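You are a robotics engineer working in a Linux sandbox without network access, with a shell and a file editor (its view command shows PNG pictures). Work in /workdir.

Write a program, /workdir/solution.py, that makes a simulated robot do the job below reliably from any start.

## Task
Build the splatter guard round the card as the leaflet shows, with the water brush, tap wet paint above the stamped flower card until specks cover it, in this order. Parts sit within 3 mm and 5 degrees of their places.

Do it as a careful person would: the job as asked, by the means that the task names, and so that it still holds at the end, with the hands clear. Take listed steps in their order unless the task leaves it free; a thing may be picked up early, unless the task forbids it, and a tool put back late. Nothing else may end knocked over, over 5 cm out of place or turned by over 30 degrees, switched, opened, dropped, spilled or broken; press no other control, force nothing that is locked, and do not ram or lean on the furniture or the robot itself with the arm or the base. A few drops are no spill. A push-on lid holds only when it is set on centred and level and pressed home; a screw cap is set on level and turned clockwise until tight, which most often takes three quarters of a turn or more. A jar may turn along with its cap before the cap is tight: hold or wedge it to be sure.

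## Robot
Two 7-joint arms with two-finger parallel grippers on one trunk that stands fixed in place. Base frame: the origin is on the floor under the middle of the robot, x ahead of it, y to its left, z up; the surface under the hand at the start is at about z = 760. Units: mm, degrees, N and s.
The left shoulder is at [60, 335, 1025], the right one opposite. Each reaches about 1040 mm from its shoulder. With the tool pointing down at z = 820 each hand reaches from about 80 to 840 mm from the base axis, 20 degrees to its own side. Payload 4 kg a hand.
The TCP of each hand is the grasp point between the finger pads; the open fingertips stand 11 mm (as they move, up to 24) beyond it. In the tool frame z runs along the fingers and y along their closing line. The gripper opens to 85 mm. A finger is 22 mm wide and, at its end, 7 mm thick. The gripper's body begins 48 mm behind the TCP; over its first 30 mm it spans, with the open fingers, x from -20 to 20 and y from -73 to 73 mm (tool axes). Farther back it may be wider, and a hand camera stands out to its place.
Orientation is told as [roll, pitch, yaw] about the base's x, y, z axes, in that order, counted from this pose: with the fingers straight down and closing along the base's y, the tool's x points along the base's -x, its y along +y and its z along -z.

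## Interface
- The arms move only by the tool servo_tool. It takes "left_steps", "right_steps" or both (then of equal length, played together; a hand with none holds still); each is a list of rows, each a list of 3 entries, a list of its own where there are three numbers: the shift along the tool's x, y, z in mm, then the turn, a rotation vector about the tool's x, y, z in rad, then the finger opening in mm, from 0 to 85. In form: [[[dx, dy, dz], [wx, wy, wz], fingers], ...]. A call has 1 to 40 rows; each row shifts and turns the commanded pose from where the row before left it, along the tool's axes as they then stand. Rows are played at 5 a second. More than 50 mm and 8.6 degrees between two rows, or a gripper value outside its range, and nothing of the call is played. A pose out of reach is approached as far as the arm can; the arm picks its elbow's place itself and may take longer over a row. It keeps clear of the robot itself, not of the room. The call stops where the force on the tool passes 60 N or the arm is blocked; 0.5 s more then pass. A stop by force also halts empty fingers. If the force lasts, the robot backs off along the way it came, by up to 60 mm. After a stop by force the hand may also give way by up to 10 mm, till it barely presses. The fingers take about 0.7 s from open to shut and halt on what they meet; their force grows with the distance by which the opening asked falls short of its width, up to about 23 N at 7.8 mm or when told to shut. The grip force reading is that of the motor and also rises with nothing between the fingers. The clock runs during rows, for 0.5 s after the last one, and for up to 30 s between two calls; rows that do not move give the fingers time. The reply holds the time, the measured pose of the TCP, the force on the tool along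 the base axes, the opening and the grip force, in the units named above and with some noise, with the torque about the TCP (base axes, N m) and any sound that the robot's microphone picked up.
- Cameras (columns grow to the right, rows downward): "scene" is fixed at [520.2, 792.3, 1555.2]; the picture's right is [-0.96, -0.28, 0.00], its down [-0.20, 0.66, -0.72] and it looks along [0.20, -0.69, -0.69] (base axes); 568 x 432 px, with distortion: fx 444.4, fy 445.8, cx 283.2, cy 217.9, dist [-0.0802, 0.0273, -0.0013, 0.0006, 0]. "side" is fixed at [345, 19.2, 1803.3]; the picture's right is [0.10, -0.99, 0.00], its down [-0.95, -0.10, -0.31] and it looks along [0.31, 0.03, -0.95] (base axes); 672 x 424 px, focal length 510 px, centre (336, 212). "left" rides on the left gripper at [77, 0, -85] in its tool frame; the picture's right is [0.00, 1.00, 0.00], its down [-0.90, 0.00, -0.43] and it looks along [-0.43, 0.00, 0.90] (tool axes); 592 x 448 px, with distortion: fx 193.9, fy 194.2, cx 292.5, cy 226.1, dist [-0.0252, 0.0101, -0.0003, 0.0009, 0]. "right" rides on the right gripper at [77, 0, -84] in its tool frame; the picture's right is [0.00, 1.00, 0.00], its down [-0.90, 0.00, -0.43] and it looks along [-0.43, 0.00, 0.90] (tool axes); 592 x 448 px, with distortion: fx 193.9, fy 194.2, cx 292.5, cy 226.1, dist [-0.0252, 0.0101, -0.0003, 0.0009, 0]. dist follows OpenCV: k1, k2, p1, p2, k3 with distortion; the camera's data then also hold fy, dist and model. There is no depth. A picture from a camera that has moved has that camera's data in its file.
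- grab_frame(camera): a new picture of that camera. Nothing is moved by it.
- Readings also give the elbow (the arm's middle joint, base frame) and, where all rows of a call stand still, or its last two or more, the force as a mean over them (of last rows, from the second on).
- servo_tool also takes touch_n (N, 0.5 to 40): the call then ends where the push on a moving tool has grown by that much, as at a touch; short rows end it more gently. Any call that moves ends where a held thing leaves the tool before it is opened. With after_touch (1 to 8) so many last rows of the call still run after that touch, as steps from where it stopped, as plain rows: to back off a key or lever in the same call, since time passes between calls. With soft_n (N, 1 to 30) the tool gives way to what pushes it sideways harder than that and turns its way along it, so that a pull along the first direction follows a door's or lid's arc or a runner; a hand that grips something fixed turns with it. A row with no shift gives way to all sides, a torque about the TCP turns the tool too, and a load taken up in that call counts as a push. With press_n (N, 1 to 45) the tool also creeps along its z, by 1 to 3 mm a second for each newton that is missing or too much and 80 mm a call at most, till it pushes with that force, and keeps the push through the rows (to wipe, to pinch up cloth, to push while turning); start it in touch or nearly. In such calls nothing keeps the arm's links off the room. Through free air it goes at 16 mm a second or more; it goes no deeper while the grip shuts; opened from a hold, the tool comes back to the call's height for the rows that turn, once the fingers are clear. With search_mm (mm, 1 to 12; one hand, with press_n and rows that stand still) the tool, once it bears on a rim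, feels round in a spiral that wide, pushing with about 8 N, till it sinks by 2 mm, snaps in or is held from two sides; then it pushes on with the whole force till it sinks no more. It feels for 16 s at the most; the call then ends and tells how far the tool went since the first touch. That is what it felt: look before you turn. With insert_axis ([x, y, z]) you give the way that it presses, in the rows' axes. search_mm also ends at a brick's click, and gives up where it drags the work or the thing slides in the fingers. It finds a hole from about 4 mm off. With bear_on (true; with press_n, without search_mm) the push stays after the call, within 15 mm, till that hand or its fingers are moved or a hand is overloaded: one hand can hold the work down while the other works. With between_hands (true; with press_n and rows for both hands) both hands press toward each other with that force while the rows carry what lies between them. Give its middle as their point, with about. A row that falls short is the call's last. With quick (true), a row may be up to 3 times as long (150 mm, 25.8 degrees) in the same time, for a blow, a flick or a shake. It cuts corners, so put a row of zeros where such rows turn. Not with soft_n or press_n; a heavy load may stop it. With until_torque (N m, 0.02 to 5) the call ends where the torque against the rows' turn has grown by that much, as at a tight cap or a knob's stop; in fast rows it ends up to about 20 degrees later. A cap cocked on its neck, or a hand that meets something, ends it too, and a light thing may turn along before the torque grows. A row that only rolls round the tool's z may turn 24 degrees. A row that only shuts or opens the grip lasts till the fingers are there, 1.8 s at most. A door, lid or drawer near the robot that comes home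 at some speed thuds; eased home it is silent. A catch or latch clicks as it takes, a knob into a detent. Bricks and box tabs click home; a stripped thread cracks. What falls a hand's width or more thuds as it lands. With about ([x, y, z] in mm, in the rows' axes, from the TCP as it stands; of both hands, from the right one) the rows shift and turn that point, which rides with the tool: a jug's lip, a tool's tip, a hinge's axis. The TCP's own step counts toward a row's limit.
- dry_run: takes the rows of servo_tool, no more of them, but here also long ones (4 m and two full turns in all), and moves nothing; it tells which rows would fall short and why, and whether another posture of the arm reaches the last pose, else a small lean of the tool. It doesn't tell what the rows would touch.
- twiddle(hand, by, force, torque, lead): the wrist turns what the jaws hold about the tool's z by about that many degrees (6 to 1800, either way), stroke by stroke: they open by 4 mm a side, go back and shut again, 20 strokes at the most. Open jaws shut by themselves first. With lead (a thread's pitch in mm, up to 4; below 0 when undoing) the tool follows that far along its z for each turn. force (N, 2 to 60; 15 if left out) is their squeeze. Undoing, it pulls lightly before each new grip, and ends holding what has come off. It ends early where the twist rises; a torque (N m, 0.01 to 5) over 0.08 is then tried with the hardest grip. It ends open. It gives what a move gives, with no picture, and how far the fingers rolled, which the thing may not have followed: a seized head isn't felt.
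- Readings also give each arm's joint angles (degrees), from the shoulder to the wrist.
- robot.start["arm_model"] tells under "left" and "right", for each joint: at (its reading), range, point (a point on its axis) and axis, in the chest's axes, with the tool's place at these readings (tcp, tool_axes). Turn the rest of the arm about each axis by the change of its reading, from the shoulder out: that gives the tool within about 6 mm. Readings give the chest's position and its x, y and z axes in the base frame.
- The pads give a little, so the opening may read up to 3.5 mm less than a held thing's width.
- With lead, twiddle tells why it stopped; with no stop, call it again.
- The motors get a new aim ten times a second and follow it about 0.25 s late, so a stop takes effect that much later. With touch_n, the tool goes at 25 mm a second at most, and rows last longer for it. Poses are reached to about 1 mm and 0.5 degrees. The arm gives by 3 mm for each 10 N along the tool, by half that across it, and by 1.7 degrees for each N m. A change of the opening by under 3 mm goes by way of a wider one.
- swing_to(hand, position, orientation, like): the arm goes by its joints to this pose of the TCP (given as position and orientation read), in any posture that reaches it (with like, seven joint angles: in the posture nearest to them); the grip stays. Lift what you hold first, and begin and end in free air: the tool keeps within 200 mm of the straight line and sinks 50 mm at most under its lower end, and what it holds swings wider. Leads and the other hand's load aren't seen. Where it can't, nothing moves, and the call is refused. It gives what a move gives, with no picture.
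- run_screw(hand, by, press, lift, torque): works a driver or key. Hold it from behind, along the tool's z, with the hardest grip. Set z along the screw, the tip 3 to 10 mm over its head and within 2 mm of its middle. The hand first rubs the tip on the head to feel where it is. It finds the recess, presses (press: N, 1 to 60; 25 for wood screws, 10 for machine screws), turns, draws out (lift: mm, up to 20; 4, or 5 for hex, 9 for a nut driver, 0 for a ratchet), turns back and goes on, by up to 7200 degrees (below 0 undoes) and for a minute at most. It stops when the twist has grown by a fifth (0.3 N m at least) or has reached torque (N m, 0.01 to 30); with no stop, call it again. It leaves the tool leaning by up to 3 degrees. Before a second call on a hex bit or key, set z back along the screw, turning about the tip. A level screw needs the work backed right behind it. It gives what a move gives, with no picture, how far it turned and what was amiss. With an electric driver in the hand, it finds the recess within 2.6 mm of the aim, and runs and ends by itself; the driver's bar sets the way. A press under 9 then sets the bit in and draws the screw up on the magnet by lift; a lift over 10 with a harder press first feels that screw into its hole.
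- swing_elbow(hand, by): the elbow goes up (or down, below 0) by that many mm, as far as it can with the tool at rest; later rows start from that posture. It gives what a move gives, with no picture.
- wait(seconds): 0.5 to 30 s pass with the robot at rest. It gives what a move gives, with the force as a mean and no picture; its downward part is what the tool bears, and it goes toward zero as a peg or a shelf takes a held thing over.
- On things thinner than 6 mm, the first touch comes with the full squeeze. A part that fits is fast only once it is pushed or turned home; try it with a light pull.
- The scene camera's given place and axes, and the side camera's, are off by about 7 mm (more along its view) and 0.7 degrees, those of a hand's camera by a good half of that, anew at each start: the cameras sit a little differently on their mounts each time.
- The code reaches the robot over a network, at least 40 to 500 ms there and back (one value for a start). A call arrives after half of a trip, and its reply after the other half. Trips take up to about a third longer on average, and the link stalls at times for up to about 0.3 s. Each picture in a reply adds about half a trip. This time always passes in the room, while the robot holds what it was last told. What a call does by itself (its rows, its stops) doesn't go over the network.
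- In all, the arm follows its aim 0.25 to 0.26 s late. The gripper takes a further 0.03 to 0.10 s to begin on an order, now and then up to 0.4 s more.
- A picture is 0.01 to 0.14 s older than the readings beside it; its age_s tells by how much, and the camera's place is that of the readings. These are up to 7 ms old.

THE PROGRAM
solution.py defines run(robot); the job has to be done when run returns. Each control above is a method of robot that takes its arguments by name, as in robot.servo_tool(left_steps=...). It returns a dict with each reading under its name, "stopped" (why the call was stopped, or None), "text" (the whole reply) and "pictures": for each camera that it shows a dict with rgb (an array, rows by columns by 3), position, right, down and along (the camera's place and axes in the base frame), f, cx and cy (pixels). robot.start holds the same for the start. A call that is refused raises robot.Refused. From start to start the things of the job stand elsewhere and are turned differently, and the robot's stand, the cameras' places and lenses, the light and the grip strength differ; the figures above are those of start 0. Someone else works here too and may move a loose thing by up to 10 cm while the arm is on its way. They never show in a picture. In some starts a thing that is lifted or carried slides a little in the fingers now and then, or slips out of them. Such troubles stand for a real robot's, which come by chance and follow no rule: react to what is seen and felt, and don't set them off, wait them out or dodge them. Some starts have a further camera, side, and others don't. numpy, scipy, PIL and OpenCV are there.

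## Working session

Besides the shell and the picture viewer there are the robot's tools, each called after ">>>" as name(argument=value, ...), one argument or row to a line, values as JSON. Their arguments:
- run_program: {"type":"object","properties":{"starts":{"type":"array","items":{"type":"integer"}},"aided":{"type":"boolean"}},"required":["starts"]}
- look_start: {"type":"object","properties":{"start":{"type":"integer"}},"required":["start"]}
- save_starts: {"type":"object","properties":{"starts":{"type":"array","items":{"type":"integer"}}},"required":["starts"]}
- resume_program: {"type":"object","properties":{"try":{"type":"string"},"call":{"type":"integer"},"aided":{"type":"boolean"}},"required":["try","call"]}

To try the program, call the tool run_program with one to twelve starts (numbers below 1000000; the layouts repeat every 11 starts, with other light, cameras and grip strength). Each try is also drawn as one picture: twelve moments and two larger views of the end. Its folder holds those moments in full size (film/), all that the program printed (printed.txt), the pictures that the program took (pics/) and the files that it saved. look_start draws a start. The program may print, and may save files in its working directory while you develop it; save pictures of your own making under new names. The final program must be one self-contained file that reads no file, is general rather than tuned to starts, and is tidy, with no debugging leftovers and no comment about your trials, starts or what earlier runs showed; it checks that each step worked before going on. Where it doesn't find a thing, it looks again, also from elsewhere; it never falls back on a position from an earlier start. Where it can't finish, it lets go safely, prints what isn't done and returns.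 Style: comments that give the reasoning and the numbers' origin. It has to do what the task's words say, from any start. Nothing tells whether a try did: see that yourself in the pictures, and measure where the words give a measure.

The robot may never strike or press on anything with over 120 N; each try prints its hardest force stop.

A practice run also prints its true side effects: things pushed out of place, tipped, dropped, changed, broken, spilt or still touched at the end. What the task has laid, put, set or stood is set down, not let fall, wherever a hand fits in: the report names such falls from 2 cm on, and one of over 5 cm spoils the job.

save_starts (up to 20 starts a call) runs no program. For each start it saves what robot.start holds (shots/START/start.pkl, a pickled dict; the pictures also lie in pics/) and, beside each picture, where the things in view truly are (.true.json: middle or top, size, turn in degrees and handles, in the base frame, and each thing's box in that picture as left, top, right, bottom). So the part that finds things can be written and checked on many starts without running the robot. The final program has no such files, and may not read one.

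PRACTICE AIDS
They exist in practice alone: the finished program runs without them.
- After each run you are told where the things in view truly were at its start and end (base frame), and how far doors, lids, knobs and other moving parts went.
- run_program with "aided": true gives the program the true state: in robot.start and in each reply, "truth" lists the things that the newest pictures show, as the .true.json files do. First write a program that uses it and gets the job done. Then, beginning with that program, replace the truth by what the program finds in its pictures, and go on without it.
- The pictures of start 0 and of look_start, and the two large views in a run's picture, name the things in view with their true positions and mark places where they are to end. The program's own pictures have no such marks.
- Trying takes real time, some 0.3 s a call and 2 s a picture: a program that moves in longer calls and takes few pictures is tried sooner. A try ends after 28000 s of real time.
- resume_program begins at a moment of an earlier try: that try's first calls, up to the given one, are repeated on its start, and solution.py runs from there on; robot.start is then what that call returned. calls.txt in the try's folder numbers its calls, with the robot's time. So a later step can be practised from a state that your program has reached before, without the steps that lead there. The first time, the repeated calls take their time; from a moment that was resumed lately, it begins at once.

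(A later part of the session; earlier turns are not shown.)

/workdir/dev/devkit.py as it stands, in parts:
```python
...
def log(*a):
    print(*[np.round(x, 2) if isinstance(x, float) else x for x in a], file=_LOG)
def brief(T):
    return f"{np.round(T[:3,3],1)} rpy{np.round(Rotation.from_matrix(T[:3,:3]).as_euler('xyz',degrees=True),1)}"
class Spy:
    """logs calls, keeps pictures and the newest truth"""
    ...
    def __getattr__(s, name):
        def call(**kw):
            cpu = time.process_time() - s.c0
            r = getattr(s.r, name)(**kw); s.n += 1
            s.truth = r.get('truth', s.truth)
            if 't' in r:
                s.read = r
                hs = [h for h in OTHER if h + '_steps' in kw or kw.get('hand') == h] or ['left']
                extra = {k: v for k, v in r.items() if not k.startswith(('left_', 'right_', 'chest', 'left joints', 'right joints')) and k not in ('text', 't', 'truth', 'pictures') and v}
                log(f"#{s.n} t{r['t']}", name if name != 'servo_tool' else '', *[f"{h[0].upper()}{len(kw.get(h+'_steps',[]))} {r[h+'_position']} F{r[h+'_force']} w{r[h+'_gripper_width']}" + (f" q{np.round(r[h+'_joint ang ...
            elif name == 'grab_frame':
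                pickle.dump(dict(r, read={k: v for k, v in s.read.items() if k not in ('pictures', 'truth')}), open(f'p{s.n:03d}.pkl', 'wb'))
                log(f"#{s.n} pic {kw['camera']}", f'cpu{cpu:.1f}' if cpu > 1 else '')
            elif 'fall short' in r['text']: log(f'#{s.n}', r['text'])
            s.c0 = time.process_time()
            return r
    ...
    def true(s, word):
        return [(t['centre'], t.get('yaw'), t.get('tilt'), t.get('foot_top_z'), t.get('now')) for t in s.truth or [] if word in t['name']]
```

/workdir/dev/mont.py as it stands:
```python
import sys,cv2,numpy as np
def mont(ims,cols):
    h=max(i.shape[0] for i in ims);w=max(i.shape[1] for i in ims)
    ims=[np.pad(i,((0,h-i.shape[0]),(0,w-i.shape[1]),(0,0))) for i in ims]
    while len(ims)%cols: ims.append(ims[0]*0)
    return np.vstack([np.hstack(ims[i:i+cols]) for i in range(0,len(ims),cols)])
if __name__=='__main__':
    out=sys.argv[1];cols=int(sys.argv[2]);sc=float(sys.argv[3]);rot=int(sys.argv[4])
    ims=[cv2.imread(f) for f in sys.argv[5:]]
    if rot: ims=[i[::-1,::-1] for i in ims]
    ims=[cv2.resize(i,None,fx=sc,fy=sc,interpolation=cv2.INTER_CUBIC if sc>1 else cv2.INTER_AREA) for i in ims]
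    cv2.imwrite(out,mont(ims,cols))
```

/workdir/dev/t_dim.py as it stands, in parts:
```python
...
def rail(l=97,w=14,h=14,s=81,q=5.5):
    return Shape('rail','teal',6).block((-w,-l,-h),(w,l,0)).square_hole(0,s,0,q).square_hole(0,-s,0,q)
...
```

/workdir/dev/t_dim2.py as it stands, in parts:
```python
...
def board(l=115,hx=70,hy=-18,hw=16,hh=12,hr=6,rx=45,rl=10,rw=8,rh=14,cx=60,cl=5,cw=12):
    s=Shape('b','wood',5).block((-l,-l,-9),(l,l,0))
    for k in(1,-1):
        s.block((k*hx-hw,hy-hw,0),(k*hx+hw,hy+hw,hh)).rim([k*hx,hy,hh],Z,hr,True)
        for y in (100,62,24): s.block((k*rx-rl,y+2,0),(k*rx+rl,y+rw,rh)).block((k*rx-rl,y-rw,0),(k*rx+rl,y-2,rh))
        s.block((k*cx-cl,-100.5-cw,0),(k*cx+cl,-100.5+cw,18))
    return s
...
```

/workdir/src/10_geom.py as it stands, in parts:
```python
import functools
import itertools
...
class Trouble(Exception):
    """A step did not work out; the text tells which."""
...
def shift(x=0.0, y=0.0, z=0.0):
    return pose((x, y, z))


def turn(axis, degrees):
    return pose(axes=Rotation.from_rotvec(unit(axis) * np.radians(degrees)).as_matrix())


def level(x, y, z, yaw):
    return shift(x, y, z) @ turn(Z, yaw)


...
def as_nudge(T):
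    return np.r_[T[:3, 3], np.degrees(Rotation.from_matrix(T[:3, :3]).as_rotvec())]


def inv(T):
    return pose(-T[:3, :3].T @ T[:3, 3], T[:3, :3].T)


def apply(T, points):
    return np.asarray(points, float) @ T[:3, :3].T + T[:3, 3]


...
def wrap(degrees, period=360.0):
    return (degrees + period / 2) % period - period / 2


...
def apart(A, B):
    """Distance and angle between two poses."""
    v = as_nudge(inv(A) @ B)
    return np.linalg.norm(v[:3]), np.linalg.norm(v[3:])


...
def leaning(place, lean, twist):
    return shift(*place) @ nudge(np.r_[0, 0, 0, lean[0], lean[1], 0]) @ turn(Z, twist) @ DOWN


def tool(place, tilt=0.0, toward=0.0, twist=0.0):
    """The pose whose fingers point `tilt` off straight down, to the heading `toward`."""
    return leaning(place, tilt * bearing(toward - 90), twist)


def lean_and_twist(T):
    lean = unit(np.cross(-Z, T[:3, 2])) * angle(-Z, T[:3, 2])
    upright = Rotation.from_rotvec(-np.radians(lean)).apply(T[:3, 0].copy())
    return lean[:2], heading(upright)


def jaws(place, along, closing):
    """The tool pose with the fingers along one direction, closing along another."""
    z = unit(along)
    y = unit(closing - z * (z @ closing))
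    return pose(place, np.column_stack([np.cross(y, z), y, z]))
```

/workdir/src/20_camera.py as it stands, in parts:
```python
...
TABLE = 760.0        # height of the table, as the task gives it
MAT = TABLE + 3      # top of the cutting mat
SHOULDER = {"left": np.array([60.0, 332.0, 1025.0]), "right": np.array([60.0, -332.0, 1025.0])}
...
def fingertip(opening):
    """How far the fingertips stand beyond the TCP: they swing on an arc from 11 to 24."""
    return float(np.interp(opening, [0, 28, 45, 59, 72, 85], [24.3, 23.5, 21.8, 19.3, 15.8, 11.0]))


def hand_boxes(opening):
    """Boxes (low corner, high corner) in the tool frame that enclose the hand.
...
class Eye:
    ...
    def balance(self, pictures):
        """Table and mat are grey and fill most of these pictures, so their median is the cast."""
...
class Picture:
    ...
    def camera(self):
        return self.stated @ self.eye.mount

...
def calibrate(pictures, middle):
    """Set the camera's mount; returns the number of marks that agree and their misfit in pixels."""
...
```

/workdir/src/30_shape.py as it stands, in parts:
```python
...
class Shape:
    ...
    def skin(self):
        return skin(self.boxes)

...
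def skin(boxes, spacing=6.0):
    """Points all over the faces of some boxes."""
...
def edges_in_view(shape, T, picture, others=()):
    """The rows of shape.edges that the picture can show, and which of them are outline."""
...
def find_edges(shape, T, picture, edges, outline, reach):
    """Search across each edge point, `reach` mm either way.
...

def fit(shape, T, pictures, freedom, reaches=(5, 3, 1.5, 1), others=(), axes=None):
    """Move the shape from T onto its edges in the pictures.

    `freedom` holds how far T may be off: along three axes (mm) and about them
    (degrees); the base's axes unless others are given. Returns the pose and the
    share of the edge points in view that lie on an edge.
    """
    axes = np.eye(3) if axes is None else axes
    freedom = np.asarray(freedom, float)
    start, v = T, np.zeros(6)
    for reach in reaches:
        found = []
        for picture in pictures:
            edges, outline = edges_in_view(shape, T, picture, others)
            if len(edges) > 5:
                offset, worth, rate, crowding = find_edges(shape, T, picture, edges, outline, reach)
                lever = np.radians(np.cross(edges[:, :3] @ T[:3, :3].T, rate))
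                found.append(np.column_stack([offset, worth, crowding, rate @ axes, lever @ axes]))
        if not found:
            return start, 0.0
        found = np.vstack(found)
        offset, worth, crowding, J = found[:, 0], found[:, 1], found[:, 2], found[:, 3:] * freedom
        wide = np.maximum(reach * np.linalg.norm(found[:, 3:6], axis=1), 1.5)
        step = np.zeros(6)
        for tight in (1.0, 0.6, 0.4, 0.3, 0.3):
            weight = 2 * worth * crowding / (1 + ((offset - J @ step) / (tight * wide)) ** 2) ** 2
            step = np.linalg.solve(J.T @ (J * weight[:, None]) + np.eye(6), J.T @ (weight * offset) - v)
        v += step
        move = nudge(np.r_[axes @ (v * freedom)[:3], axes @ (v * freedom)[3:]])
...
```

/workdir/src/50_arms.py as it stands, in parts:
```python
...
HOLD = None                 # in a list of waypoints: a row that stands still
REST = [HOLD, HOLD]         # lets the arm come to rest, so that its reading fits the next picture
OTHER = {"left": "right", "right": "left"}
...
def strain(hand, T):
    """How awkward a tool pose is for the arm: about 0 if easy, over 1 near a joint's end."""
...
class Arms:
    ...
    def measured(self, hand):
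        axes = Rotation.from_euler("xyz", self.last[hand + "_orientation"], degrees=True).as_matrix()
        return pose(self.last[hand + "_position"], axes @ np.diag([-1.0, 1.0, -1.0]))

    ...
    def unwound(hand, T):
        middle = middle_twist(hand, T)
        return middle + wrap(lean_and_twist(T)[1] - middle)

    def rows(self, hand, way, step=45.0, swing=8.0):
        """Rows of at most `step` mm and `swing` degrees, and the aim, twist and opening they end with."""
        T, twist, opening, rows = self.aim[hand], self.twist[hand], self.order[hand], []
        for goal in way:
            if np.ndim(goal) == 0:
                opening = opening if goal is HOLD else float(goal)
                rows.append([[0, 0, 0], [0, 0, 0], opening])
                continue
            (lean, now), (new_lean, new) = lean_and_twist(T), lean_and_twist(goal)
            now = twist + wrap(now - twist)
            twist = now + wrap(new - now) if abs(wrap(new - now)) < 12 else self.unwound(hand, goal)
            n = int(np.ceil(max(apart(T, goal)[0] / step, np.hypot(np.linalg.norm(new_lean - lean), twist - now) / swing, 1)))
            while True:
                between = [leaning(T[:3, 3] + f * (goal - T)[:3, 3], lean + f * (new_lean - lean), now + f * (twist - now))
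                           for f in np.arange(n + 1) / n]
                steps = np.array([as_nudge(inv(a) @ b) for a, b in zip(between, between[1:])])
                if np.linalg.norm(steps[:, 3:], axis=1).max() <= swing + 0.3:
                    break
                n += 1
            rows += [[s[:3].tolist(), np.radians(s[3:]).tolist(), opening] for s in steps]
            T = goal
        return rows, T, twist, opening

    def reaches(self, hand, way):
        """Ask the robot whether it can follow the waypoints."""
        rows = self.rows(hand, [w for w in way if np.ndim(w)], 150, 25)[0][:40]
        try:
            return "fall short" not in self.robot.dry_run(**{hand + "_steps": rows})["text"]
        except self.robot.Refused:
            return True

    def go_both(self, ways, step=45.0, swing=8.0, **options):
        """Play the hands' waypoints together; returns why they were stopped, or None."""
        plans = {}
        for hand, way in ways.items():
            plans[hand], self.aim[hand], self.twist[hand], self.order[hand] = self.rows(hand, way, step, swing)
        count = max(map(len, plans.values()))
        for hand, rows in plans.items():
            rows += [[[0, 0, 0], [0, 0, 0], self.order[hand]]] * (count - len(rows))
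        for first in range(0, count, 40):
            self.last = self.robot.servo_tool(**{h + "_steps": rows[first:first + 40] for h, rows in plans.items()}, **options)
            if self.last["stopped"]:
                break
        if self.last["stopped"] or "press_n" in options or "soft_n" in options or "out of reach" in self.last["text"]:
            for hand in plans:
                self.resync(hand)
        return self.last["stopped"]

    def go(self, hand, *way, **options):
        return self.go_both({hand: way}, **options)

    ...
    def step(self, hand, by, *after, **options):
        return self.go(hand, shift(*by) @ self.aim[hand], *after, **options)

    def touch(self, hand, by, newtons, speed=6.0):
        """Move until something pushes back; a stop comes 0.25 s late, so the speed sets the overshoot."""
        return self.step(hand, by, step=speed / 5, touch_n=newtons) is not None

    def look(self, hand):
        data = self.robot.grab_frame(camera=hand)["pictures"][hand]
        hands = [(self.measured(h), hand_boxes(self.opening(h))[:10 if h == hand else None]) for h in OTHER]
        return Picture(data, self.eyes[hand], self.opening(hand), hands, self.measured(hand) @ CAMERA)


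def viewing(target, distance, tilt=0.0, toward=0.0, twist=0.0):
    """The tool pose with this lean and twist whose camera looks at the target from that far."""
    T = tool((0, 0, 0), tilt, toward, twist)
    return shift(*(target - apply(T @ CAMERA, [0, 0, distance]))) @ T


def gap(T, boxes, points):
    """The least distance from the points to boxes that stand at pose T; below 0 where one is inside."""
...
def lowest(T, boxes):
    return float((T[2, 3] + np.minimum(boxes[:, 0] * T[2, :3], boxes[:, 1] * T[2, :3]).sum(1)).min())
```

```bash
cd /workdir; python3 - <<'E'
s=open('src/50_arms.py').read()
old=s[s.index("    def rows(self"):s.index("    def reaches(self")]
new='''    def path(self, hand, way, step=45.0, swing=8.0):
        """Pose, twist and opening along the waypoints, at most `step` mm and `swing` degrees apart."""
        path = [(self.aim[hand], self.twist[hand], self.order[hand])]
        for goal in way:
            T, twist, opening = path[-1]
            if np.ndim(goal) == 0:
                path.append((T, twist, opening if goal is HOLD else float(goal)))
                continue
            (lean, now), (new_lean, new) = lean_and_twist(T), lean_and_twist(goal)
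            now = twist + wrap(now - twist)
            by = wrap(new - now) if abs(wrap(new - now)) < 12 else self.unwound(hand, goal) - now
            n = int(np.ceil(max(apart(T, goal)[0] / step, np.hypot(np.linalg.norm(new_lean - lean), by) / swing, 1)))
            while True:
                shares = np.arange(1, n + 1) / n
                poses = [leaning(T[:3, 3] + f * (goal - T)[:3, 3], lean + f * (new_lean - lean), now + f * by) for f in shares]
                if max(apart(a, b)[1] for a, b in zip([T] + poses, poses)) <= swing + 0.3:
                    break
                n += 1
            path += [(U, now + f * by, opening) for U, f in zip(poses, shares)]
        return path

    @staticmethod
    def rows(path):
        steps = [as_nudge(inv(a[0]) @ b[0]) for a, b in zip(path, path[1:])]
        return [[s[:3].tolist(), np.radians(s[3:]).tolist(), end[2]] for s, end in zip(steps, path[1:])]

'''
s=s.replace(old,new)
s=s.replace("rows = self.rows(hand, [w for w in way if np.ndim(w)], 150, 25)[0][:40]","rows = self.rows(self.path(hand, way, 150, 25))[:40]")
s=s.replace('''            plans[hand], self.aim[hand], self.twist[hand], self.order[hand] = self.rows(hand, way, step, swing)
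''','''            path = self.path(hand, way, step, swing)
            plans[hand] = self.rows(path)
            self.aim[hand], self.twist[hand], self.order[hand] = path[-1]
''')
open('src/50_arms.py','w').write(s)

s=open('src/30_shape.py').read()
old=s[s.index("def fit(shape"):s.index("        if not found:")]
new='''def fit(shape, T, pictures, freedom, reaches=(5, 3, 1.5, 1), others=(), axes=None):
    """Move the shape, or a rigid list of (shape, offset), from T onto its edges in the pictures.

    `freedom` holds how far T may be off: along three axes (mm) and about them
    (degrees); the base's axes unless others are given. Returns the pose and the
    share of the edge points in view that lie on an edge.
    """
    parts = shape if isinstance(shape, list) else [(shape, np.eye(4))]
    axes = np.eye(3) if axes is None else axes
    freedom = np.asarray(freedom, float)
    start, v = T, np.zeros(6)
    for reach in reaches:
        found = []
        for picture, (part, place) in itertools.product(pictures, parts):
            rest = [(T @ at, other.cores) for other, at in parts if at is not place]
            edges, outline = edges_in_view(part, T @ place, picture, [*others, *rest])
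            if len(edges) > 5:
                offset, worth, rate, crowding = find_edges(part, T @ place, picture, edges, outline, reach)
                lever = np.radians(np.cross(apply(place, edges[:, :3]) @ T[:3, :3].T, rate))
                found.append(np.column_stack([offset, worth, crowding, rate @ axes, lever @ axes]))
'''
s=s.replace(old,new)
open('src/30_shape.py','w').write(s)
E
cat > src/55_grasps.py <<'E'

# ---------------------------------------------------------------- ways to hold each part

# T is the tool's pose in the thing's frame. `twin` is a turn that leaves the
# thing looking the same; T is `twin` times `plain`, and `plain` is how the
# hand sits once the thing's frame has been renamed by that turn.
Grasp = collections.namedtuple("Grasp", "T width cost plain twin final")


def grasps(twins, holds):
    """All variants of the holds (place, along, closing, width, cost, may it set the part in)."""
    plains = [(jaws(place, along, side * closing), *rest) for place, along, closing, *rest in holds for side in (1, -1)]
    return [Grasp(twin @ T, width, cost, T, twin, final) for T, width, cost, final in plains for twin in twins]


def slant(degrees, toward=X):
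    return np.sin(np.radians(degrees)) * toward - np.cos(np.radians(degrees)) * Z


def tips_at(place, along, width):
    return np.array(place, float) - fingertip(width) * along


def post_holds():
    for tilt, height in itertools.product((0, 20, 32, 45, 60, 75, 90, 110, 130), (12, -12)):
        yield height * Z - 4 * slant(tilt), slant(tilt), Y, 28, abs(tilt - 32) / 90 + 0.3 * (height < 0), tilt <= 60


def panel_holds(width, places, short):
    half = width / 2
    for x, tilt in itertools.product(places, (-45, -30, -15, 0, 15, 25, 35, 45)):
        # By the faces, the lowest corner of the pads 26 under the top edge.
        tips = (x, 0, half - 26 + 11 * abs(np.sin(np.radians(tilt))))
        yield tips_at(tips, slant(tilt), 3), slant(tilt), Y, 3, abs(tilt) / 150 + abs(x) / 300, not short
    for x, face in itertools.product(places, (Y, -Y)):
        # By the long edges: with the very tips from the table, or well within the pads.
        yield tips_at((x, 0, 0), face, width), face, Z, width, 1.0, False
        yield tips_at(x * X + 12 * face, face, width), face, Z, width, abs(x) / 200, short and x == 0


def brace_holds():
    for x in (-55, -25, 0, 25, 55):
        for tilt in (-30, -15, 0, 15, 30):
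            corner = 11 * abs(np.sin(np.radians(tilt)))
            cost = abs(tilt) / 60 + abs(x) / 200
            yield tips_at((x, 0, corner - 3.5), slant(tilt), 24), slant(tilt), Y, 24, cost, False
            along = np.sin(np.radians(tilt)) * X - np.cos(np.radians(tilt)) * Y
            # From the side the lower finger must end short of the middle, where the back panel stands.
            yield tips_at((x, corner + 3, 0), along, 10), along, Z, 10, cost, x == 0 and tilt == 0


def round_holds(places, width, depth):
    for x, tilt in itertools.product(places, (-40, -20, 0, 20, 40)):
        tips = (x, 0, 11 * abs(np.sin(np.radians(tilt))) - depth)
        yield tips_at(tips, slant(tilt), width), slant(tilt), Y, width, abs(tilt) / 80 + abs(x) / 200, abs(x) < 10


FLIPS = [np.eye(4), turn(X, 180), turn(Y, 180), turn(Z, 180)]
ROLLS = [turn(X, a) for a in range(0, 360, 20)]
GRASPS = {
    POST: grasps([turn(Z, a) for a in range(0, 360, 90)], post_holds()),
    SHORT: grasps(FLIPS, panel_holds(59, (-50, 0, 50), True)),
    LONG: grasps(FLIPS[:1], panel_holds(73, (-40, 10, 40, 70), False)),
    BRACE: grasps(FLIPS, brace_holds()),
    ROD: grasps(ROLLS, round_holds((-35, 0, 35, 70), 10, 10)),
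    BRUSH: grasps(ROLLS, round_holds((-25, 5, 55), 13, 5)),
}
E
sed -i 's/^import functools/import collections\nimport functools/' src/10_geom.py
cat > src/60_bench.py <<'E'

# ---------------------------------------------------------------- handling things

class Thing:
    """A shape at pose T: in the base frame, or in the tool frame of the hand that holds it."""

    def __init__(self, shape, T):
        self.shape, self.T = shape, T
        self.hand = self.grasp = None


@functools.lru_cache(maxsize=None)
def hand_skin(opening):
    return skin(hand_boxes(opening), 11.0)


def wide(grasp):
    """The opening with which the fingers pass round a thing."""
    return min(grasp.width + 16.0, 85.0)


def meeting(left, right, spot):
    """Cost and pose of a thing at which the two hands can both have their grasp on it."""
    if min(gap(left.T @ shift(z=-a), hand_boxes(wide(left)), apply(right.T @ shift(z=-b), hand_skin(wide(right))))
           for a, b in ((0, 0), (35, 0), (0, 35))) < 10:
        return np.inf, None
    # The hands point at each other across the robot's middle, and both a little ahead or down.
    own = jaws((0, 0, 0), left.T[:3, 2] + right.T[:3, 2] + 0.01 * left.T[:3, 0], right.T[:3, 2] - left.T[:3, 2])
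    best = np.inf, None
    for pitch, roll, ahead in itertools.product((0, 30, 60), (-25, 0, 25), (0, 70)):
        H = shift(*spot) @ shift(ahead) @ turn(X, roll) @ jaws((0, 0, 0), slant(pitch), Y) @ inv(own)
        cost = strain("left", H @ left.T) + strain("right", H @ right.T) + ahead / 700
        cost += sum(10 * max((H @ g.T)[2, 2] + 0.2, 0) for g in (left, right))     # no hand from below
        best = min(best, (cost, H), key=first)
    return best


def first(items):
    return items[0]


class Bench(Arms):
    """The arms among the things on the table."""

    def __init__(self, robot):
        super().__init__(robot)
        self.things = []
        self.rail = self.board = None

    def add(self, shape, T):
        self.things.append(Thing(shape, T))
        return self.things[-1]

    def where(self, thing):
        return self.measured(thing.hand) @ thing.T if thing.hand else thing.T

    def load(self, hand):
        return next((thing for thing in self.things if thing.hand == hand), None)

    def floor(self, place):
        if self.board and np.abs(apply(inv(self.board.T), place)[:2]).max() < 115:
            return BOARD_TOP
        x, y, _ = apply(inv(self.home), place)
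        return MAT if x > -304 and y > -234 else TABLE

    def screens(self, *but):
        """What may hide a thing from a camera."""
        return [(self.where(t), t.shape.cores) for t in self.things if t not in but and t.shape is not LEAFLET]

    # ------------------------------------------------------------ keeping clear

    def obstacles(self, hand, *but, other_hand=True):
        clouds = [apply(self.where(t), t.shape.skin) for t in self.things
                  if t not in but and (t.hand is None or t.hand != hand and other_hand)]
        if other_hand:
            clouds.append(apply(self.aim[OTHER[hand]], hand_skin(round(self.opening(OTHER[hand])))))
        return np.vstack(clouds)

    def room(self, T, opening, points, load=None):
        bodies = [(T, hand_boxes(opening))] + ([(T @ load.T, load.shape.boxes)] if load else [])
        return min(min(gap(U, boxes, points), lowest(U, boxes) - self.floor(U[:3, 3])) for U, boxes in bodies)

    def route(self, hand, goal):
        """The lowest way to the goal that stays 15 clear of everything, or as clear as its ends are."""
        start, points, load = self.aim[hand], self.obstacles(hand), self.load(hand)
        opening = self.opening(hand) if load else self.order[hand]
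        ends = [(T[:3, 3], self.room(T, opening, points, load)) for T in (start, goal)]
        best = -np.inf, None
        for up, back in ((None, 0), (0, 0), (30, 0), (60, 0), (30, 80), (100, 0), (100, 80), (60, 160), (150, 0), (150, 160)):
            way = [goal]
            if up is not None:
                top, near = max(start[2, 3], goal[2, 3]) + up, max(start[0, 3], goal[0, 3]) - back
                way = [shift(min(near - T[0, 3], 0), 0, top - T[2, 3]) @ T for T in (start, goal)] + way
            spare = np.inf
            for T, _, _ in self.path(hand, way, 25, 8)[1:]:
                need = min([15] + [room - 1 + 0.1 * np.linalg.norm(T[:3, 3] - at) for at, room in ends])
                spare = min(spare, self.room(T, opening, points, load) - need, 3 - min(strain(hand, T), 10))
                if spare <= best[0]:
                    break
            best = max(best, (spare, way), key=first)
            if spare >= 0:
                break
        if best[0] < -12:
            raise Trouble(f"the {hand} hand has no clear way")
        return best[1]

    def move(self, hand, *way, **options):
        """A move that nothing should stop."""
        stopped = self.go(hand, *way, **options)
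        self.check_hold(hand)
        if stopped:
            raise Trouble(f"the {hand} hand was stopped: {stopped}")

    def travel(self, hand, goal, opening=None):
        self.move(hand, *self.route(hand, goal), *([] if opening is None else [opening]), *REST)

    def settle(self, hand, goal):
        """The joints stick by half a mm, so steer the tool by its readings."""
        for _ in range(3):
            distance, off = apart(self.measured(hand), goal)
            if distance < 0.3 and off < 0.15:
                break
            self.move(hand, goal @ inv(self.measured(hand)) @ self.aim[hand], *REST, step=8, swing=3)

    def check_hold(self, hand):
        thing = self.load(hand)
        if thing and self.order[hand] < thing.grasp.width and self.opening(hand) < max(thing.grasp.width - 6, 0.7):
            thing.T, thing.hand = self.where(thing), None
            raise Trouble(f"the {thing.shape.name} left the {hand} hand")

    # ------------------------------------------------------------ choosing grasps

    def fitness(self, hand, T, grasp, points, lift):
        """The cost of standing at T with this grasp, coming in along the fingers and going up; inf if it can't."""
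        if T[2, 2] > 0.05 or lowest(T, hand_boxes(grasp.width)) < self.floor(T[:3, 3]) + 0.5:
            return np.inf
        cost = max(strain(hand, T), strain(hand, shift(z=lift) @ T))
        if cost > 1.3:
            return np.inf
        boxes = hand_boxes(wide(grasp))
        room = min(gap(T @ shift(z=-back), boxes, points) for back in (0, 25, 55))
        return cost + grasp.cost + max(8 - room, 0) / 5 if room > 1 else np.inf

    def spot(self):
        """Where things change hands: low over the free table in front of the mat."""
        return np.array([500.0, self.home[1, 3] - 170, 900.0])

    def plan(self, thing, ends):
        """The cheapest chain of (hand, grasp) that leaves the thing in the left hand.

        `ends` gives the cost of each grasp for what is to be done next.
        """
        def cheapest(costs, n):
            return sorted((c for c in costs if c[0] < np.inf), key=first)[:n]

        every = GRASPS[thing.shape]
        final = {id(g.plain): ends(g) if g.final else np.inf for g in {id(g.plain): g for g in every}.values()}
        starts = {hand: [] for hand in OTHER}
        if thing.hand:
            starts[thing.hand] = [(0.0, thing.grasp._replace(T=inv(thing.T), twin=np.eye(4)))]
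        else:
            points = self.obstacles("left", thing, other_hand=False)
            points = points[points[:, 2] > self.floor(thing.T[:3, 3]) + 0.5]
            starts = {h: cheapest([(self.fitness(h, thing.T @ g.T, g, points, 60), g) for g in every], 40) for h in OTHER}
        finals = cheapest([(final[id(g.plain)], g) for g in every], 18)
        chains = [(cost + final[id(g.plain)], [("left", g)]) for cost, g in starts["left"]]
        if not any(cost < 2 for cost, _ in chains):
            chains += [(a + b + 1.5 + meeting(last, g, self.spot())[0], [("right", g), ("left", last)])
                       for a, g in starts["right"][:16] for b, last in finals]
        if not cheapest(chains, 1):
            for a, g in starts["left"][:4]:
                for b, between in cheapest([(m.cost + meeting(g, m, self.spot())[0], m) for m in every], 6):
                    chains += [(a + b + c + meeting(last, between, self.spot())[0],
                                [("left", g), ("right", between), ("left", last)]) for c, last in finals]
        if not cheapest(chains, 1) or cheapest(chains, 1)[0][0] > 50:
            raise Trouble(f"no hand can get at the {thing.shape.name}")
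        return cheapest(chains, 1)[0][1][bool(thing.hand):]

    # ------------------------------------------------------------ taking hold

    def refit(self, thing, pictures, freedom, reaches=(5, 3, 1.5, 1)):
        T, score = fit(thing.shape, self.where(thing), pictures, freedom, reaches, self.screens(thing))
        log("  refit", thing.shape.name, brief(T), "moved", as_nudge(inv(self.where(thing)) @ T), "score", score)
        if score > 0.4:
            thing.T = inv(self.measured(thing.hand)) @ T if thing.hand else T
        return score > 0.4

    def take(self, hand, thing, grasp):
        """Close the hand round a thing that lies still or is held out by the other hand."""
        giver = thing.hand
        self.travel(hand, self.where(thing) @ grasp.T @ shift(z=-55), wide(grasp))
        self.refit(thing, [self.look(h) for h in (hand, giver) if h], (3, 3, 3, 2, 2, 2) if giver else (3, 3, 0.3, 0.2, 0.2, 3))
        T = self.where(thing) @ grasp.T
        self.move(hand, T @ shift(z=-40), T, *REST, step=12)
        self.settle(hand, T)
        self.move(hand, 0, HOLD)
        if not grasp.width - 4.5 < self.opening(hand) < grasp.width + 3:
            self.move(hand, wide(grasp), T @ shift(z=-55), step=12)
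            raise Trouble(f"the fingers missed the {thing.shape.name}")
        thing.T = inv(self.measured(hand)) @ self.where(thing) @ grasp.twin
        thing.hand, thing.grasp = hand, grasp
        if giver:
            self.move(giver, self.opening(giver) + 16, HOLD, self.aim[giver] @ shift(z=-70), step=15)

    def fetch(self, thing, ends):
        """Get the thing into the left hand, by way of the right one if need be."""
        for hand, grasp in self.plan(thing, ends):
            log("take", hand, thing.shape.name, brief(grasp.plain), grasp.width)
            if thing.hand:
                held = thing.grasp._replace(T=inv(thing.T))
                H = meeting(*((grasp, held) if hand == "left" else (held, grasp)), self.spot())[1]
                if H is None:
                    raise Trouble(f"the {thing.shape.name} sits badly in the hand")
                self.park(hand)
                self.travel(thing.hand, H @ held.T)
                self.take(hand, thing, grasp)
            else:
                self.park(OTHER[hand])
                self.take(hand, thing, grasp)
                self.move(hand, shift(z=20) @ self.aim[hand], step=6)

    def park(self, hand):
        """Out of the other hand's way, on the hand's own side."""
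        side = 1 if hand == "left" else -1
        if side * self.aim[hand][1, 3] < 380:
            self.travel(hand, tool((480, 430 * side, 1000), 10, 0, self.twist[hand].clip(-90, 90)))
E
cat > dev/job_a.py <<'E'

VIEWS = [(-90, 25, 0, 30, -20, 960), (170, 0, 0, 0, 0, 1000), (100, 30, 0, -40, -30, 920), (70, 30, 90, 0, -40, 980), (20, 35, 90, 0, -60, 900), (0, 35, -90, 0, 80, 950), (-50, 30, -30, -20, 40, 890)]
def truth_pose(t):
    c=np.array(t['centre'],float); n=t['name']
    if 'post' in n: return level(c[0],c[1],t['foot_top_z'][0]+40,t['yaw'])
    if 'board' in n: return level(c[0],c[1],769,t['yaw']+90)
    if 'rod' in n: return level(*c,t['yaw']+90)
    if 'brush' in n: return level(c[0],c[1],769.5,t['yaw']+90)
    return level(c[0],c[1],sum(t['foot_top_z'])/2,t['yaw'])
class Job(Bench):
    def survey(s):
        tr=s.robot.start['truth']; g=lambda w:[t for t in tr if w in t['name']]
        mat=np.array(g('cutting mat')[0]['centre'])
        s.home=level(mat[0]+75,mat[1]-71,777,0)
        s.rail=s.add(RAIL,s.home); s.leaflet=s.add(LEAFLET,s.home@BEHIND_RAIL); s.placed={}
        pics={h:[] for h in OTHER}; c={'left':apply(s.home,[-230,80,0]),'right':apply(s.home,[-230,-280,0])}
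        for tw,tilt,tow,dx,dy,z in VIEWS[1:]+VIEWS[:1]:
            s.go_both({'left':[tool([c['left'][0]+dx,c['left'][1]+dy,z],tilt,tow,-tw)]+REST,'right':[tool([c['right'][0]+dx,c['right'][1]+dy,z+20],tilt,tow,tw)]+REST})
            for h in OTHER: pics[h].insert(0,s.look(h))
        for h in OTHER:
            s.eyes[h].balance(pics[h]); log('cal',h,calibrate(pics[h],c[h]+[40,0 if h=='left' else 150,0]),as_nudge(s.eyes[h].mount))
        s.board=s.add(BOARD,truth_pose(g('board')[0]))
        for w,sh in (('post',POST),('long',LONG),('short',SHORT),('brace',BRACE),('rod',ROD)):
            for t in g(w): s.add(sh,truth_pose(t))
        s.add(BRUSH,truth_pose([t for t in tr if t['name']=='water brush'][0]))
        s.add(JAR,s.home@shift(24,-329,-17)); s.add(PALETTE,s.home@level(-156,256,2,-55))
        s.refit(s.rail,pics['left'],(3,3,.1,.1,.1,2)); s.home=s.rail.T
        for t in s.things[2:-2]: s.refit(t,pics['left']+pics['right'],(2,2,.2,.1,.1,2),(3,2,1))
    def save(s,name):
        pickle.dump(dict(eyes={h:(e.mount,e.gain) for h,e in s.eyes.items()},aim=s.aim,order=s.order,twist=s.twist,home=s.home,
            things=[(t.shape.name,t.T,t.hand,None if t.grasp is None else [i for i,g in enumerate(GRASPS[t.shape]) if g is t.grasp][0]) for t in s.things],
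            placed={k:s.things.index(t) for k,t in s.placed.items()}),open(f'{name}.state','wb')); log('SAVED',name,'call',s.robot.n)
    def restore(s,f):
        d=pickle.load(open(f,'rb')); sh={x.name:x for x in globals().values() if isinstance(x,Shape)}
        for h,e in s.eyes.items(): e.mount,e.gain=d['eyes'][h]
        s.aim,s.order,s.twist,s.home=d['aim'],d['order'],d['twist'],d['home']
        for n,T,h,g in d['things']:
            t=s.add(sh[n],T); t.hand=h; t.grasp=None if g is None else GRASPS[t.shape][g]
        s.rail,s.board=s.of(RAIL)[0],s.of(BOARD)[0]; s.placed={k:s.things[i] for k,i in d['placed'].items()}
    def of(s,shape): return [t for t in s.things if t.shape is shape and t not in getattr(s,'placed',{}).values()]
    def guard(s): return [(RAIL,np.eye(4))]+[(t.shape,PLACES[k]) for k,t in s.placed.items()]
    def see_guard(s,pics):
        mine=[s.rail,*s.placed.values()]
        T,sc=fit(s.guard(),s.rail.T,pics[:1],(2,2,.2,.1,.1,1),(3,1.5,1),s.screens(*mine))
        log('  guard',brief(T),as_nudge(inv(s.rail.T)@T),sc); s.rail.T=T
        for k,t in s.placed.items(): t.T=T@PLACES[k]
        for p in pics[1:]:
            U,sc=fit(s.guard(),T,[p],(1.5,1.5,1.5,.2,.2,.2),(3,1.5,1),s.screens(*mine)); log('  reg',as_nudge(inv(T)@U),sc)
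            p.stated=T@inv(U)@p.stated
    def bring(s,name,thing,depth,above=0):
        target=s.rail.T@shift(z=above)@PLACES[name]; pts=s.obstacles('left',thing,other_hand=False)
        s.fetch(thing,lambda g:s.fitness('left',target@g.plain,g,pts,depth+20-above))
        s.travel('left',shift(z=depth+15)@s.rail.T@PLACES[name]@inv(thing.T))
    def align(s,name,thing,depth,hands=('left',),n=2):
        for i in range(n):
            pics=[s.look(h) for h in hands]; s.see_guard(pics); s.refit(thing,pics,(2,2,2,2,2,2) if i==0 else (.7,.7,.7,.7,.7,.7),(4,2,1.5,1))
            s.settle('left',shift(z=depth+3)@s.rail.T@PLACES[name]@inv(thing.T))
    def watch(s):
        s.travel('right',viewing(apply(s.rail.T,[0,0,40]),260,60,55,55),85)
E
cat > dev/main_a.py <<'E'
def run(robot):
    j=Job(Spy(robot)); j.survey(); j.save('a')
    post=max(j.of(POST),key=lambda t:t.T[1,3])
    j.bring('left post',post,10); j.watch(); j.align('left post',post,10,('left','right')); j.save('b')
    log(j.robot.true('post'))
    j.touch('left',(0,0,-15),4); log(j.last['text']); j.look('right'); log(j.robot.true('post'))
    j.go('left',*[HOLD]*8,press_n=15,insert_axis=list(-j.aim['left'][2,:3])); log(j.last['text']); j.look('right'); log(j.robot.true('post'))
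    j.touch('left',(0,0,5),4); j.look('right'); log(j.robot.true('post'))
E
cat > dev/mk.sh <<'E'
#!/bin/sh
# mk.sh file... : dev build
cd /workdir; cat src/[1-8]*.py dev/devkit.py "$@" > solution.py; python3 -m py_compile solution.py
E
chmod +x dev/mk.sh; dev/mk.sh dev/job_a.py dev/main_a.py
```

```text
(no output)
```

>>> run_program(
  starts=[0],
  aided=true,
)

```text
start 0: the program ran to its end; ended at 71 s after 48 calls; force stops 0; side effects: guard post0 is still touched; picture: runs/008_start0/film.png
truly, at the start (base frame, mm): grooved post middle [617.0, -103.0, 812.0], turned -90.0 degrees; long guard panel middle [691.0, 15.0, 805.0], turned 0.0 degrees; grooved post middle [618.0, -248.0, 801.0], turned -38.0 degrees; long guard panel middle [691.0, -23.0, 805.0], turned 0.0 degrees; short guard panel middle [687.0, -61.0, 798.0], turned 0.0 degrees; wooden guard brace middle [687.0, -150.0, 774.0], turned 0.0 degrees; wooden tapping rod middle [687.0, -186.0, 786.0], turned -90.0 degrees; water brush middle [710.0, 116.0, 770.0], turned 90.0 degrees; stamped flower card middle [743.0, 278.0, 763.0], its own corners [[635.0, 322.0, 763.0], [636.0, 233.0, 763.0], [852.0, 235.0, 763.0], [851.0, 323.0, 763.0]], 100% lying open; water brush head middle [640.0, 116.0, 770.0], turned 90.0 degrees; small project board middle [687.0, -85.0, 773.0], turned -90.0 degrees; cutting mat middle [801.0, 350.0, 761.0], turned -90.0 degrees; sponge middle [845.0, -325.0, 776.0]
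truly, at the end (base frame, mm): grooved post middle [876.0, 359.0, 809.0], turned 1.0 degrees; long guard panel middle [691.0, 15.0, 805.0], turned 0.0 degrees; grooved post middle [618.0, -248.0, 801.0], turned -38.0 degrees; long guard panel middle [691.0, -23.0, 805.0], turned 0.0 degrees; short guard panel middle [687.0, -61.0, 798.0], turned 0.0 degrees; wooden guard brace middle [687.0, -150.0, 774.0], turned 0.0 degrees; wooden tapping rod middle [687.0, -185.0, 786.0], turned -90.0 degrees; water brush middle [710.0, 116.0, 770.0], turned 90.0 degrees; stamped flower card middle [743.0, 278.0, 763.0], its own corners [[635.0, 322.0, 763.0], [636.0, 233.0, 763.0], [852.0, 235.0, 763.0], [851.0, 323.0, 763.0]], 100% lying open; cutting mat middle [801.0, 350.0, 761.0], turned -90.0 degrees; green guard rail middle [876.0, 279.0, 770.0], turned -90.0 degrees; splatter guard leaflet middle [984.0, 360.0, 902.0], turned -90.0 degrees; brush cover middle [956.0, 94.0, 771.0], turned 20.0 degrees; water brush head middle [640.0, 116.0, 770.0], turned 90.0 degrees; porcelain palette middle [720.0, 535.0, 771.0], turned -55.0 degrees; craft heat tool middle [1095.0, 250.0, 786.0], turned -90.0 degrees
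truly, parts that move: water brush tuft turns from 0 (shut) to 65 (open) degrees: 0 at the start, 0 to 0 on the way, 0 at the end
```

```bash
cd /workdir; cut -c1-330 runs/008_start0/log.txt | grep -v " pic " | tail -n +8 | grep -v "^left_\|^right_\|^chest\|^t:\|joints"; rm -f view/a.png; python3 dev/mont.py view/a.png 3 0.9 0 $(ls runs/008_start0/pics/*.png | tail -6)
```

```text
cal left (294, 0.1853098210938637) [ 0.51 -4.69  3.59  0.23  0.02 -0.2 ]
cal right (121, 0.2443463504774258) [-3.15 -2.22  1.66 -0.25 -0.13 -0.53]
  refit rail [875.6 278.8 777. ] rpy[-0.  0. -0.] moved [-0.35 -0.25 -0.04 -0.    0.01 -0.03] score 0.86
  refit board [686.8 -85.2 769.1] rpy[0.3 0.  0. ] moved [-0.2  -0.25  0.06  0.28  0.    0.05] score 0.69
  refit post [ 617.1 -103.4  810.7] rpy[ -0.   -0.  -89.8] moved [ 0.38  0.07 -0.27 -0.01 -0.03  0.22] score 0.86
  refit post [ 618.2 -248.7  799.7] rpy[ -0.   -0.  -38.1] moved [ 0.59 -0.44 -0.27 -0.04 -0.01 -0.14] score 0.86
  refit long panel [691.1  15.  805.5] rpy[-0.1  0.   0. ] moved [ 0.07  0.05 -0.01 -0.07  0.    0.01] score 0.83
  refit long panel [691.2 -23.1 805.3] rpy[-0.1 -0.   0.1] moved [ 0.16 -0.07 -0.16 -0.05 -0.04  0.06] score 0.88
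  refit short panel [687.2 -61.3 798.3] rpy[-0.1  0.   0.1] moved [ 0.22 -0.27 -0.24 -0.07  0.    0.13] score 0.89
  refit brace [ 687.2 -150.5  773.9] rpy[-0.   0.   0.1] moved [ 0.23 -0.52 -0.07 -0.05  0.    0.09] score 0.79
  refit rod [ 687.2 -186.3  785.8] rpy[-0.  0. -0.] moved [ 0.22 -0.3  -0.21 -0.    0.   -0.02] score 0.73
  refit brush [709.8 116.  769.6] rpy[   0.     0.1 -179.8] moved [ 0.19 -0.01  0.12  0.    0.06  0.17] score 0.85
SAVED a call 21
take left post [-2.1  0.  15.4] rpy[180. -32.   0.] 28
#22 t29.7  R13 [478.9, -433.8, 999.8] F[0.5, 0.8, 0.8] w85.3 q[0, 13, 20, 102, -9, 56, -67]   cpu5.6
#23 t36.5  L27 [615.4, -71.8, 872.4] F[-0.6, -0.4, -0.6] w43.9 q[26, 51, 5, 68, -42, 55, 90]   
  refit post [ 616.9 -103.4  810.8] rpy[ -0.   -0.  -89.9] moved [-0.02 -0.18  0.04  0.   -0.   -0.14] score 0.87
#25 t38.9  L8 [614.9, -101.0, 827.0] F[-0.8, 0.4, 0.4] w43.9 q[27, 56, 4, 66, -43, 50, 90]   
#26 t40.1  L3 [617.4, -102.1, 826.0] F[1.0, 0.3, -0.2] w43.9   
#27 t41.3  L3 [617.0, -101.0, 825.9] F[-0.4, 0.6, -0.3] w43.9   
#28 t42.5  L3 [616.0, -101.3, 827.2] F[0.8, 0.3, 0.3] w43.9   
#29 t43.9  L2 [616.4, -101.6, 828.2] F[0.1, 0.6, 3.1] w28.1   
#30 t45.4  L4 [617.7, -100.0, 844.9] F[0.6, 0.2, -0.9] w28.1   
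#31 t50.4  L21 [874.0, 356.1, 849.9] F[-0.2, -0.2, -0.5] w28.1 q[10, 62, 32, 55, -45, 41, 27]   
#32 t55.7  R23 [811.1, 186.2, 924.0] F[-0.1, -0.1, 0.0] w85.3 q[14, 70, -38, 48, -4, 16, 46]   
  guard [876.7 279.3 776.9] rpy[ 0.   0.  -0.1] [ 1.01  0.53 -0.02  0.    0.   -0.05] 0.66
  reg [-0.42 -0.46  0.42  0.01 -0.01 -0.04] 0.68
  refit post [876.2 356.3 834. ] rpy[ 0.9  0.8 -0.2] moved [ 0.02 -0.1   0.91  1.09  1.   -0.16] score 0.6
#35 t57.4  L4 [874.2, 361.1, 836.2] F[0.9, -0.2, -0.4] w28.1   
#36 t58.6  L3 [874.2, 359.1, 836.1] F[0.2, 0.2, 0.1] w28.1   
#37 t59.8  L3 [873.9, 359.1, 836.6] F[-0.5, 0.5, -0.1] w28.1   
  guard [875.1 279.8 776.9] rpy[0.  0.  0.7] [-1.52  0.52 -0.01  0.    0.    0.79] 0.71
  reg [ 0.25 -1.03  0.56  0.07 -0.01 -0.24] 0.83
  refit post [875.9 359.3 820.1] rpy[ 0.2  0.3 -0.2] moved [-0.01  0.02  0.03 -0.03  0.15 -0.1 ] score 0.44
#40 t61.3  L3 [872.7, 359.8, 836.9] F[-0.1, -0.3, -0.9] w28.1   
#41 t62.5  L3 [872.0, 359.4, 836.2] F[-1.1, -0.4, -0.5] w28.1   
#42 t63.7  L3 [872.1, 359.4, 836.8] F[0.8, 0.5, -0.3] w28.1   
SAVED b call 42
[([874.0, 359.0, 821.0], 1.0, 2, [779.0, 864.0], None), ([618.0, -248.0, 801.0], -38.0, 0, [760.0, 843.0], None)]
#43 t67.1  L13 [872.3, 360.1, 824.6] F[0.3, -1.5, 0.0] w28.1 {'touch_n': 4} {'stopped': "stopped in row 13 (left hand): the force on the tool changed by as much as was asked; the commanded pose now lies on the row's line, as far along as the tool got", 'stopped in row 13 (left hand)': "the force on the tool changed by as much as
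stopped in row 13 (left hand): the force on the tool changed by as much as was asked; the commanded pose now lies on the row's line, as far along as the tool got
[([874.0, 360.0, 809.0], 1.0, 2, [767.0, 851.0], None), ([618.0, -248.0, 801.0], -38.0, 0, [760.0, 843.0], None)]
#45 t69.4  L8 [874.0, 360.1, 823.4] F[-3.0, -0.5, 14.8] w28.1 q[9, 62, 29, 59, -47, 34, 30] {'press_n': 15, 'insert_axis': [-0.55, -0.02, 0.83]}  
[([876.0, 360.0, 809.0], 1.0, 1, [767.0, 850.0], None), ([618.0, -248.0, 801.0], -38.0, 0, [760.0, 843.0], None)]
#47 t70.6  L5 [873.7, 359.9, 823.6] F[0.5, 0.4, 0.5] w28.1 {'touch_n': 4} {'stopped': "stopped in row 2 (left hand): the force on the tool changed by as much as was asked; the commanded pose now lies on the row's line, as far along as the tool got", 'stopped in row 2 (left hand)': "the force on the tool changed by as much as was
[([876.0, 359.0, 809.0], 1.0, 1, [767.0, 851.0], None), ([618.0, -248.0, 801.0], -38.0, 0, [760.0, 843.0], None)]
```

View /workdir/view/a.png

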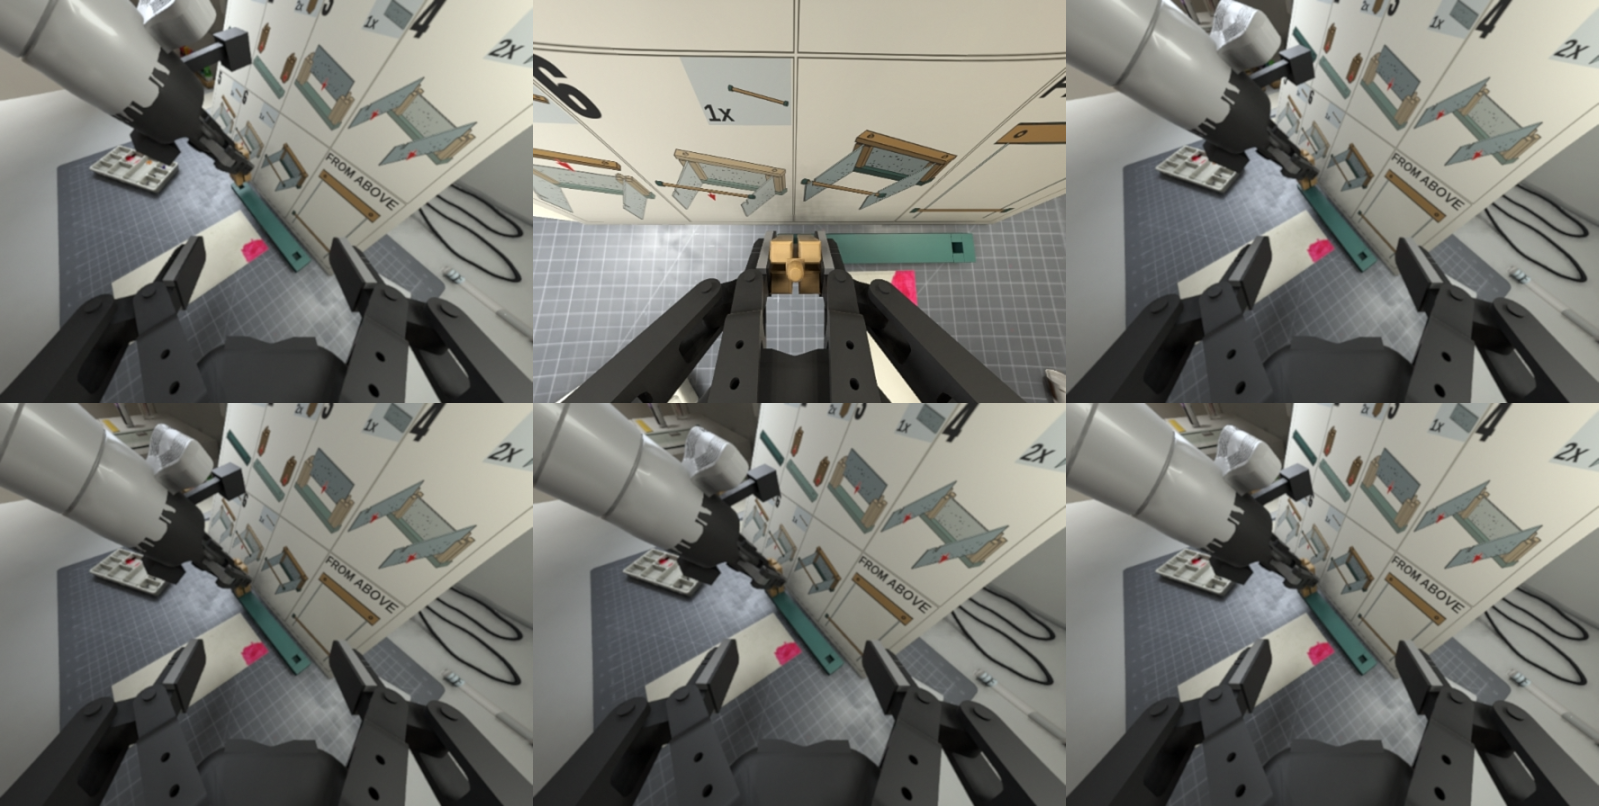

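```bash
cd /workdir; grep -i -n "sound\|click\|heard\|thud" runs/008_start0/log.txt | cut -c1-700; tail -8 runs/008_start0/calls.txt | cut -c1-200
python3 - <<'E'
s=open('/workdir/dev/devkit.py').read()
s=s.replace("extra = {k: v for k, v in r.items() if not k.startswith((","extra = {k: str(v)[:75 if k=='stopped' else 200] for k, v in r.items() if not k.startswith(('stopped in', ")
open('/workdir/dev/devkit.py','w').write(s)
E
cat > dev/main_a.py <<'E'
def run(robot):
    j=Job(Spy(robot)); j.restore('/workdir/runs/008_start0/b.state')
    base=shift(1.7,-0.3,0)@j.measured('left')
    for d in ((5,0),(0,5),(4,0),(0,-4),(3,0),(0,3),(2,2),(2,0),(0,-2),(1,0)):
        j.go('left',shift(*d,0)@base,*REST); j.settle('left',shift(*d,0)@base)
        j.touch('left',(0,0,-8),3); j.look('right'); log('TRY',d,j.robot.true('post')[:1],j.robot.true('rail'))
        j.step('left',(0,0,base[2,3]-j.aim['left'][2,3]),step=3)
E
dev/mk.sh dev/job_a.py dev/main_a.py
```

```text
41 62.5 s servo_tool
42 63.7 s servo_tool
43 67.1 s servo_tool
44 67.2 s grab_frame
45 69.4 s servo_tool
46 69.5 s grab_frame
47 70.6 s servo_tool
48 70.7 s grab_frame
```

>>> resume_program(
  try="008_start0",
  call=42,
  aided=true,
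)

```text
start 0: the program ran to its end; ended at 142 s after 70 calls; force stops 0; side effects: guard post0 is still touched; picture: runs/009_start0/film.png
truly, at the start (base frame, mm): grooved post middle [617.0, -103.0, 812.0], turned -90.0 degrees; long guard panel middle [691.0, 15.0, 805.0], turned 0.0 degrees; grooved post middle [618.0, -248.0, 801.0], turned -38.0 degrees; long guard panel middle [691.0, -23.0, 805.0], turned 0.0 degrees; short guard panel middle [687.0, -61.0, 798.0], turned 0.0 degrees; wooden guard brace middle [687.0, -150.0, 774.0], turned 0.0 degrees; wooden tapping rod middle [687.0, -186.0, 786.0], turned -90.0 degrees; water brush middle [710.0, 116.0, 770.0], turned 90.0 degrees; stamped flower card middle [743.0, 278.0, 763.0], its own corners [[635.0, 322.0, 763.0], [636.0, 233.0, 763.0], [852.0, 235.0, 763.0], [851.0, 323.0, 763.0]], 100% lying open; water brush head middle [640.0, 116.0, 770.0], turned 90.0 degrees; small project board middle [687.0, -85.0, 773.0], turned -90.0 degrees; cutting mat middle [801.0, 350.0, 761.0], turned -90.0 degrees; sponge middle [845.0, -325.0, 776.0]
truly, at the end (base frame, mm): grooved post middle [876.0, 358.0, 822.0], turned 1.0 degrees; long guard panel middle [691.0, 15.0, 805.0], turned 0.0 degrees; grooved post middle [618.0, -248.0, 801.0], turned -38.0 degrees; long guard panel middle [691.0, -23.0, 805.0], turned 0.0 degrees; short guard panel middle [687.0, -61.0, 798.0], turned 0.0 degrees; wooden guard brace middle [687.0, -150.0, 774.0], turned 0.0 degrees; wooden tapping rod middle [687.0, -185.0, 786.0], turned -90.0 degrees; water brush middle [710.0, 116.0, 770.0], turned 90.0 degrees; stamped flower card middle [743.0, 278.0, 763.0], its own corners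 [[635.0, 322.0, 763.0], [636.0, 233.0, 763.0], [852.0, 235.0, 763.0], [851.0, 323.0, 763.0]], 100% lying open; splatter guard leaflet middle [984.0, 360.0, 902.0], turned -90.0 degrees; green guard rail middle [876.0, 279.0, 770.0], turned -90.0 degrees; cutting mat middle [801.0, 350.0, 761.0], turned -90.0 degrees; brush cover middle [956.0, 94.0, 771.0], turned 20.0 degrees; water brush head middle [640.0, 116.0, 770.0], turned 90.0 degrees; porcelain palette middle [720.0, 535.0, 771.0], turned -55.0 degrees; craft heat tool middle [1095.0, 250.0, 786.0], turned -90.0 degrees
```

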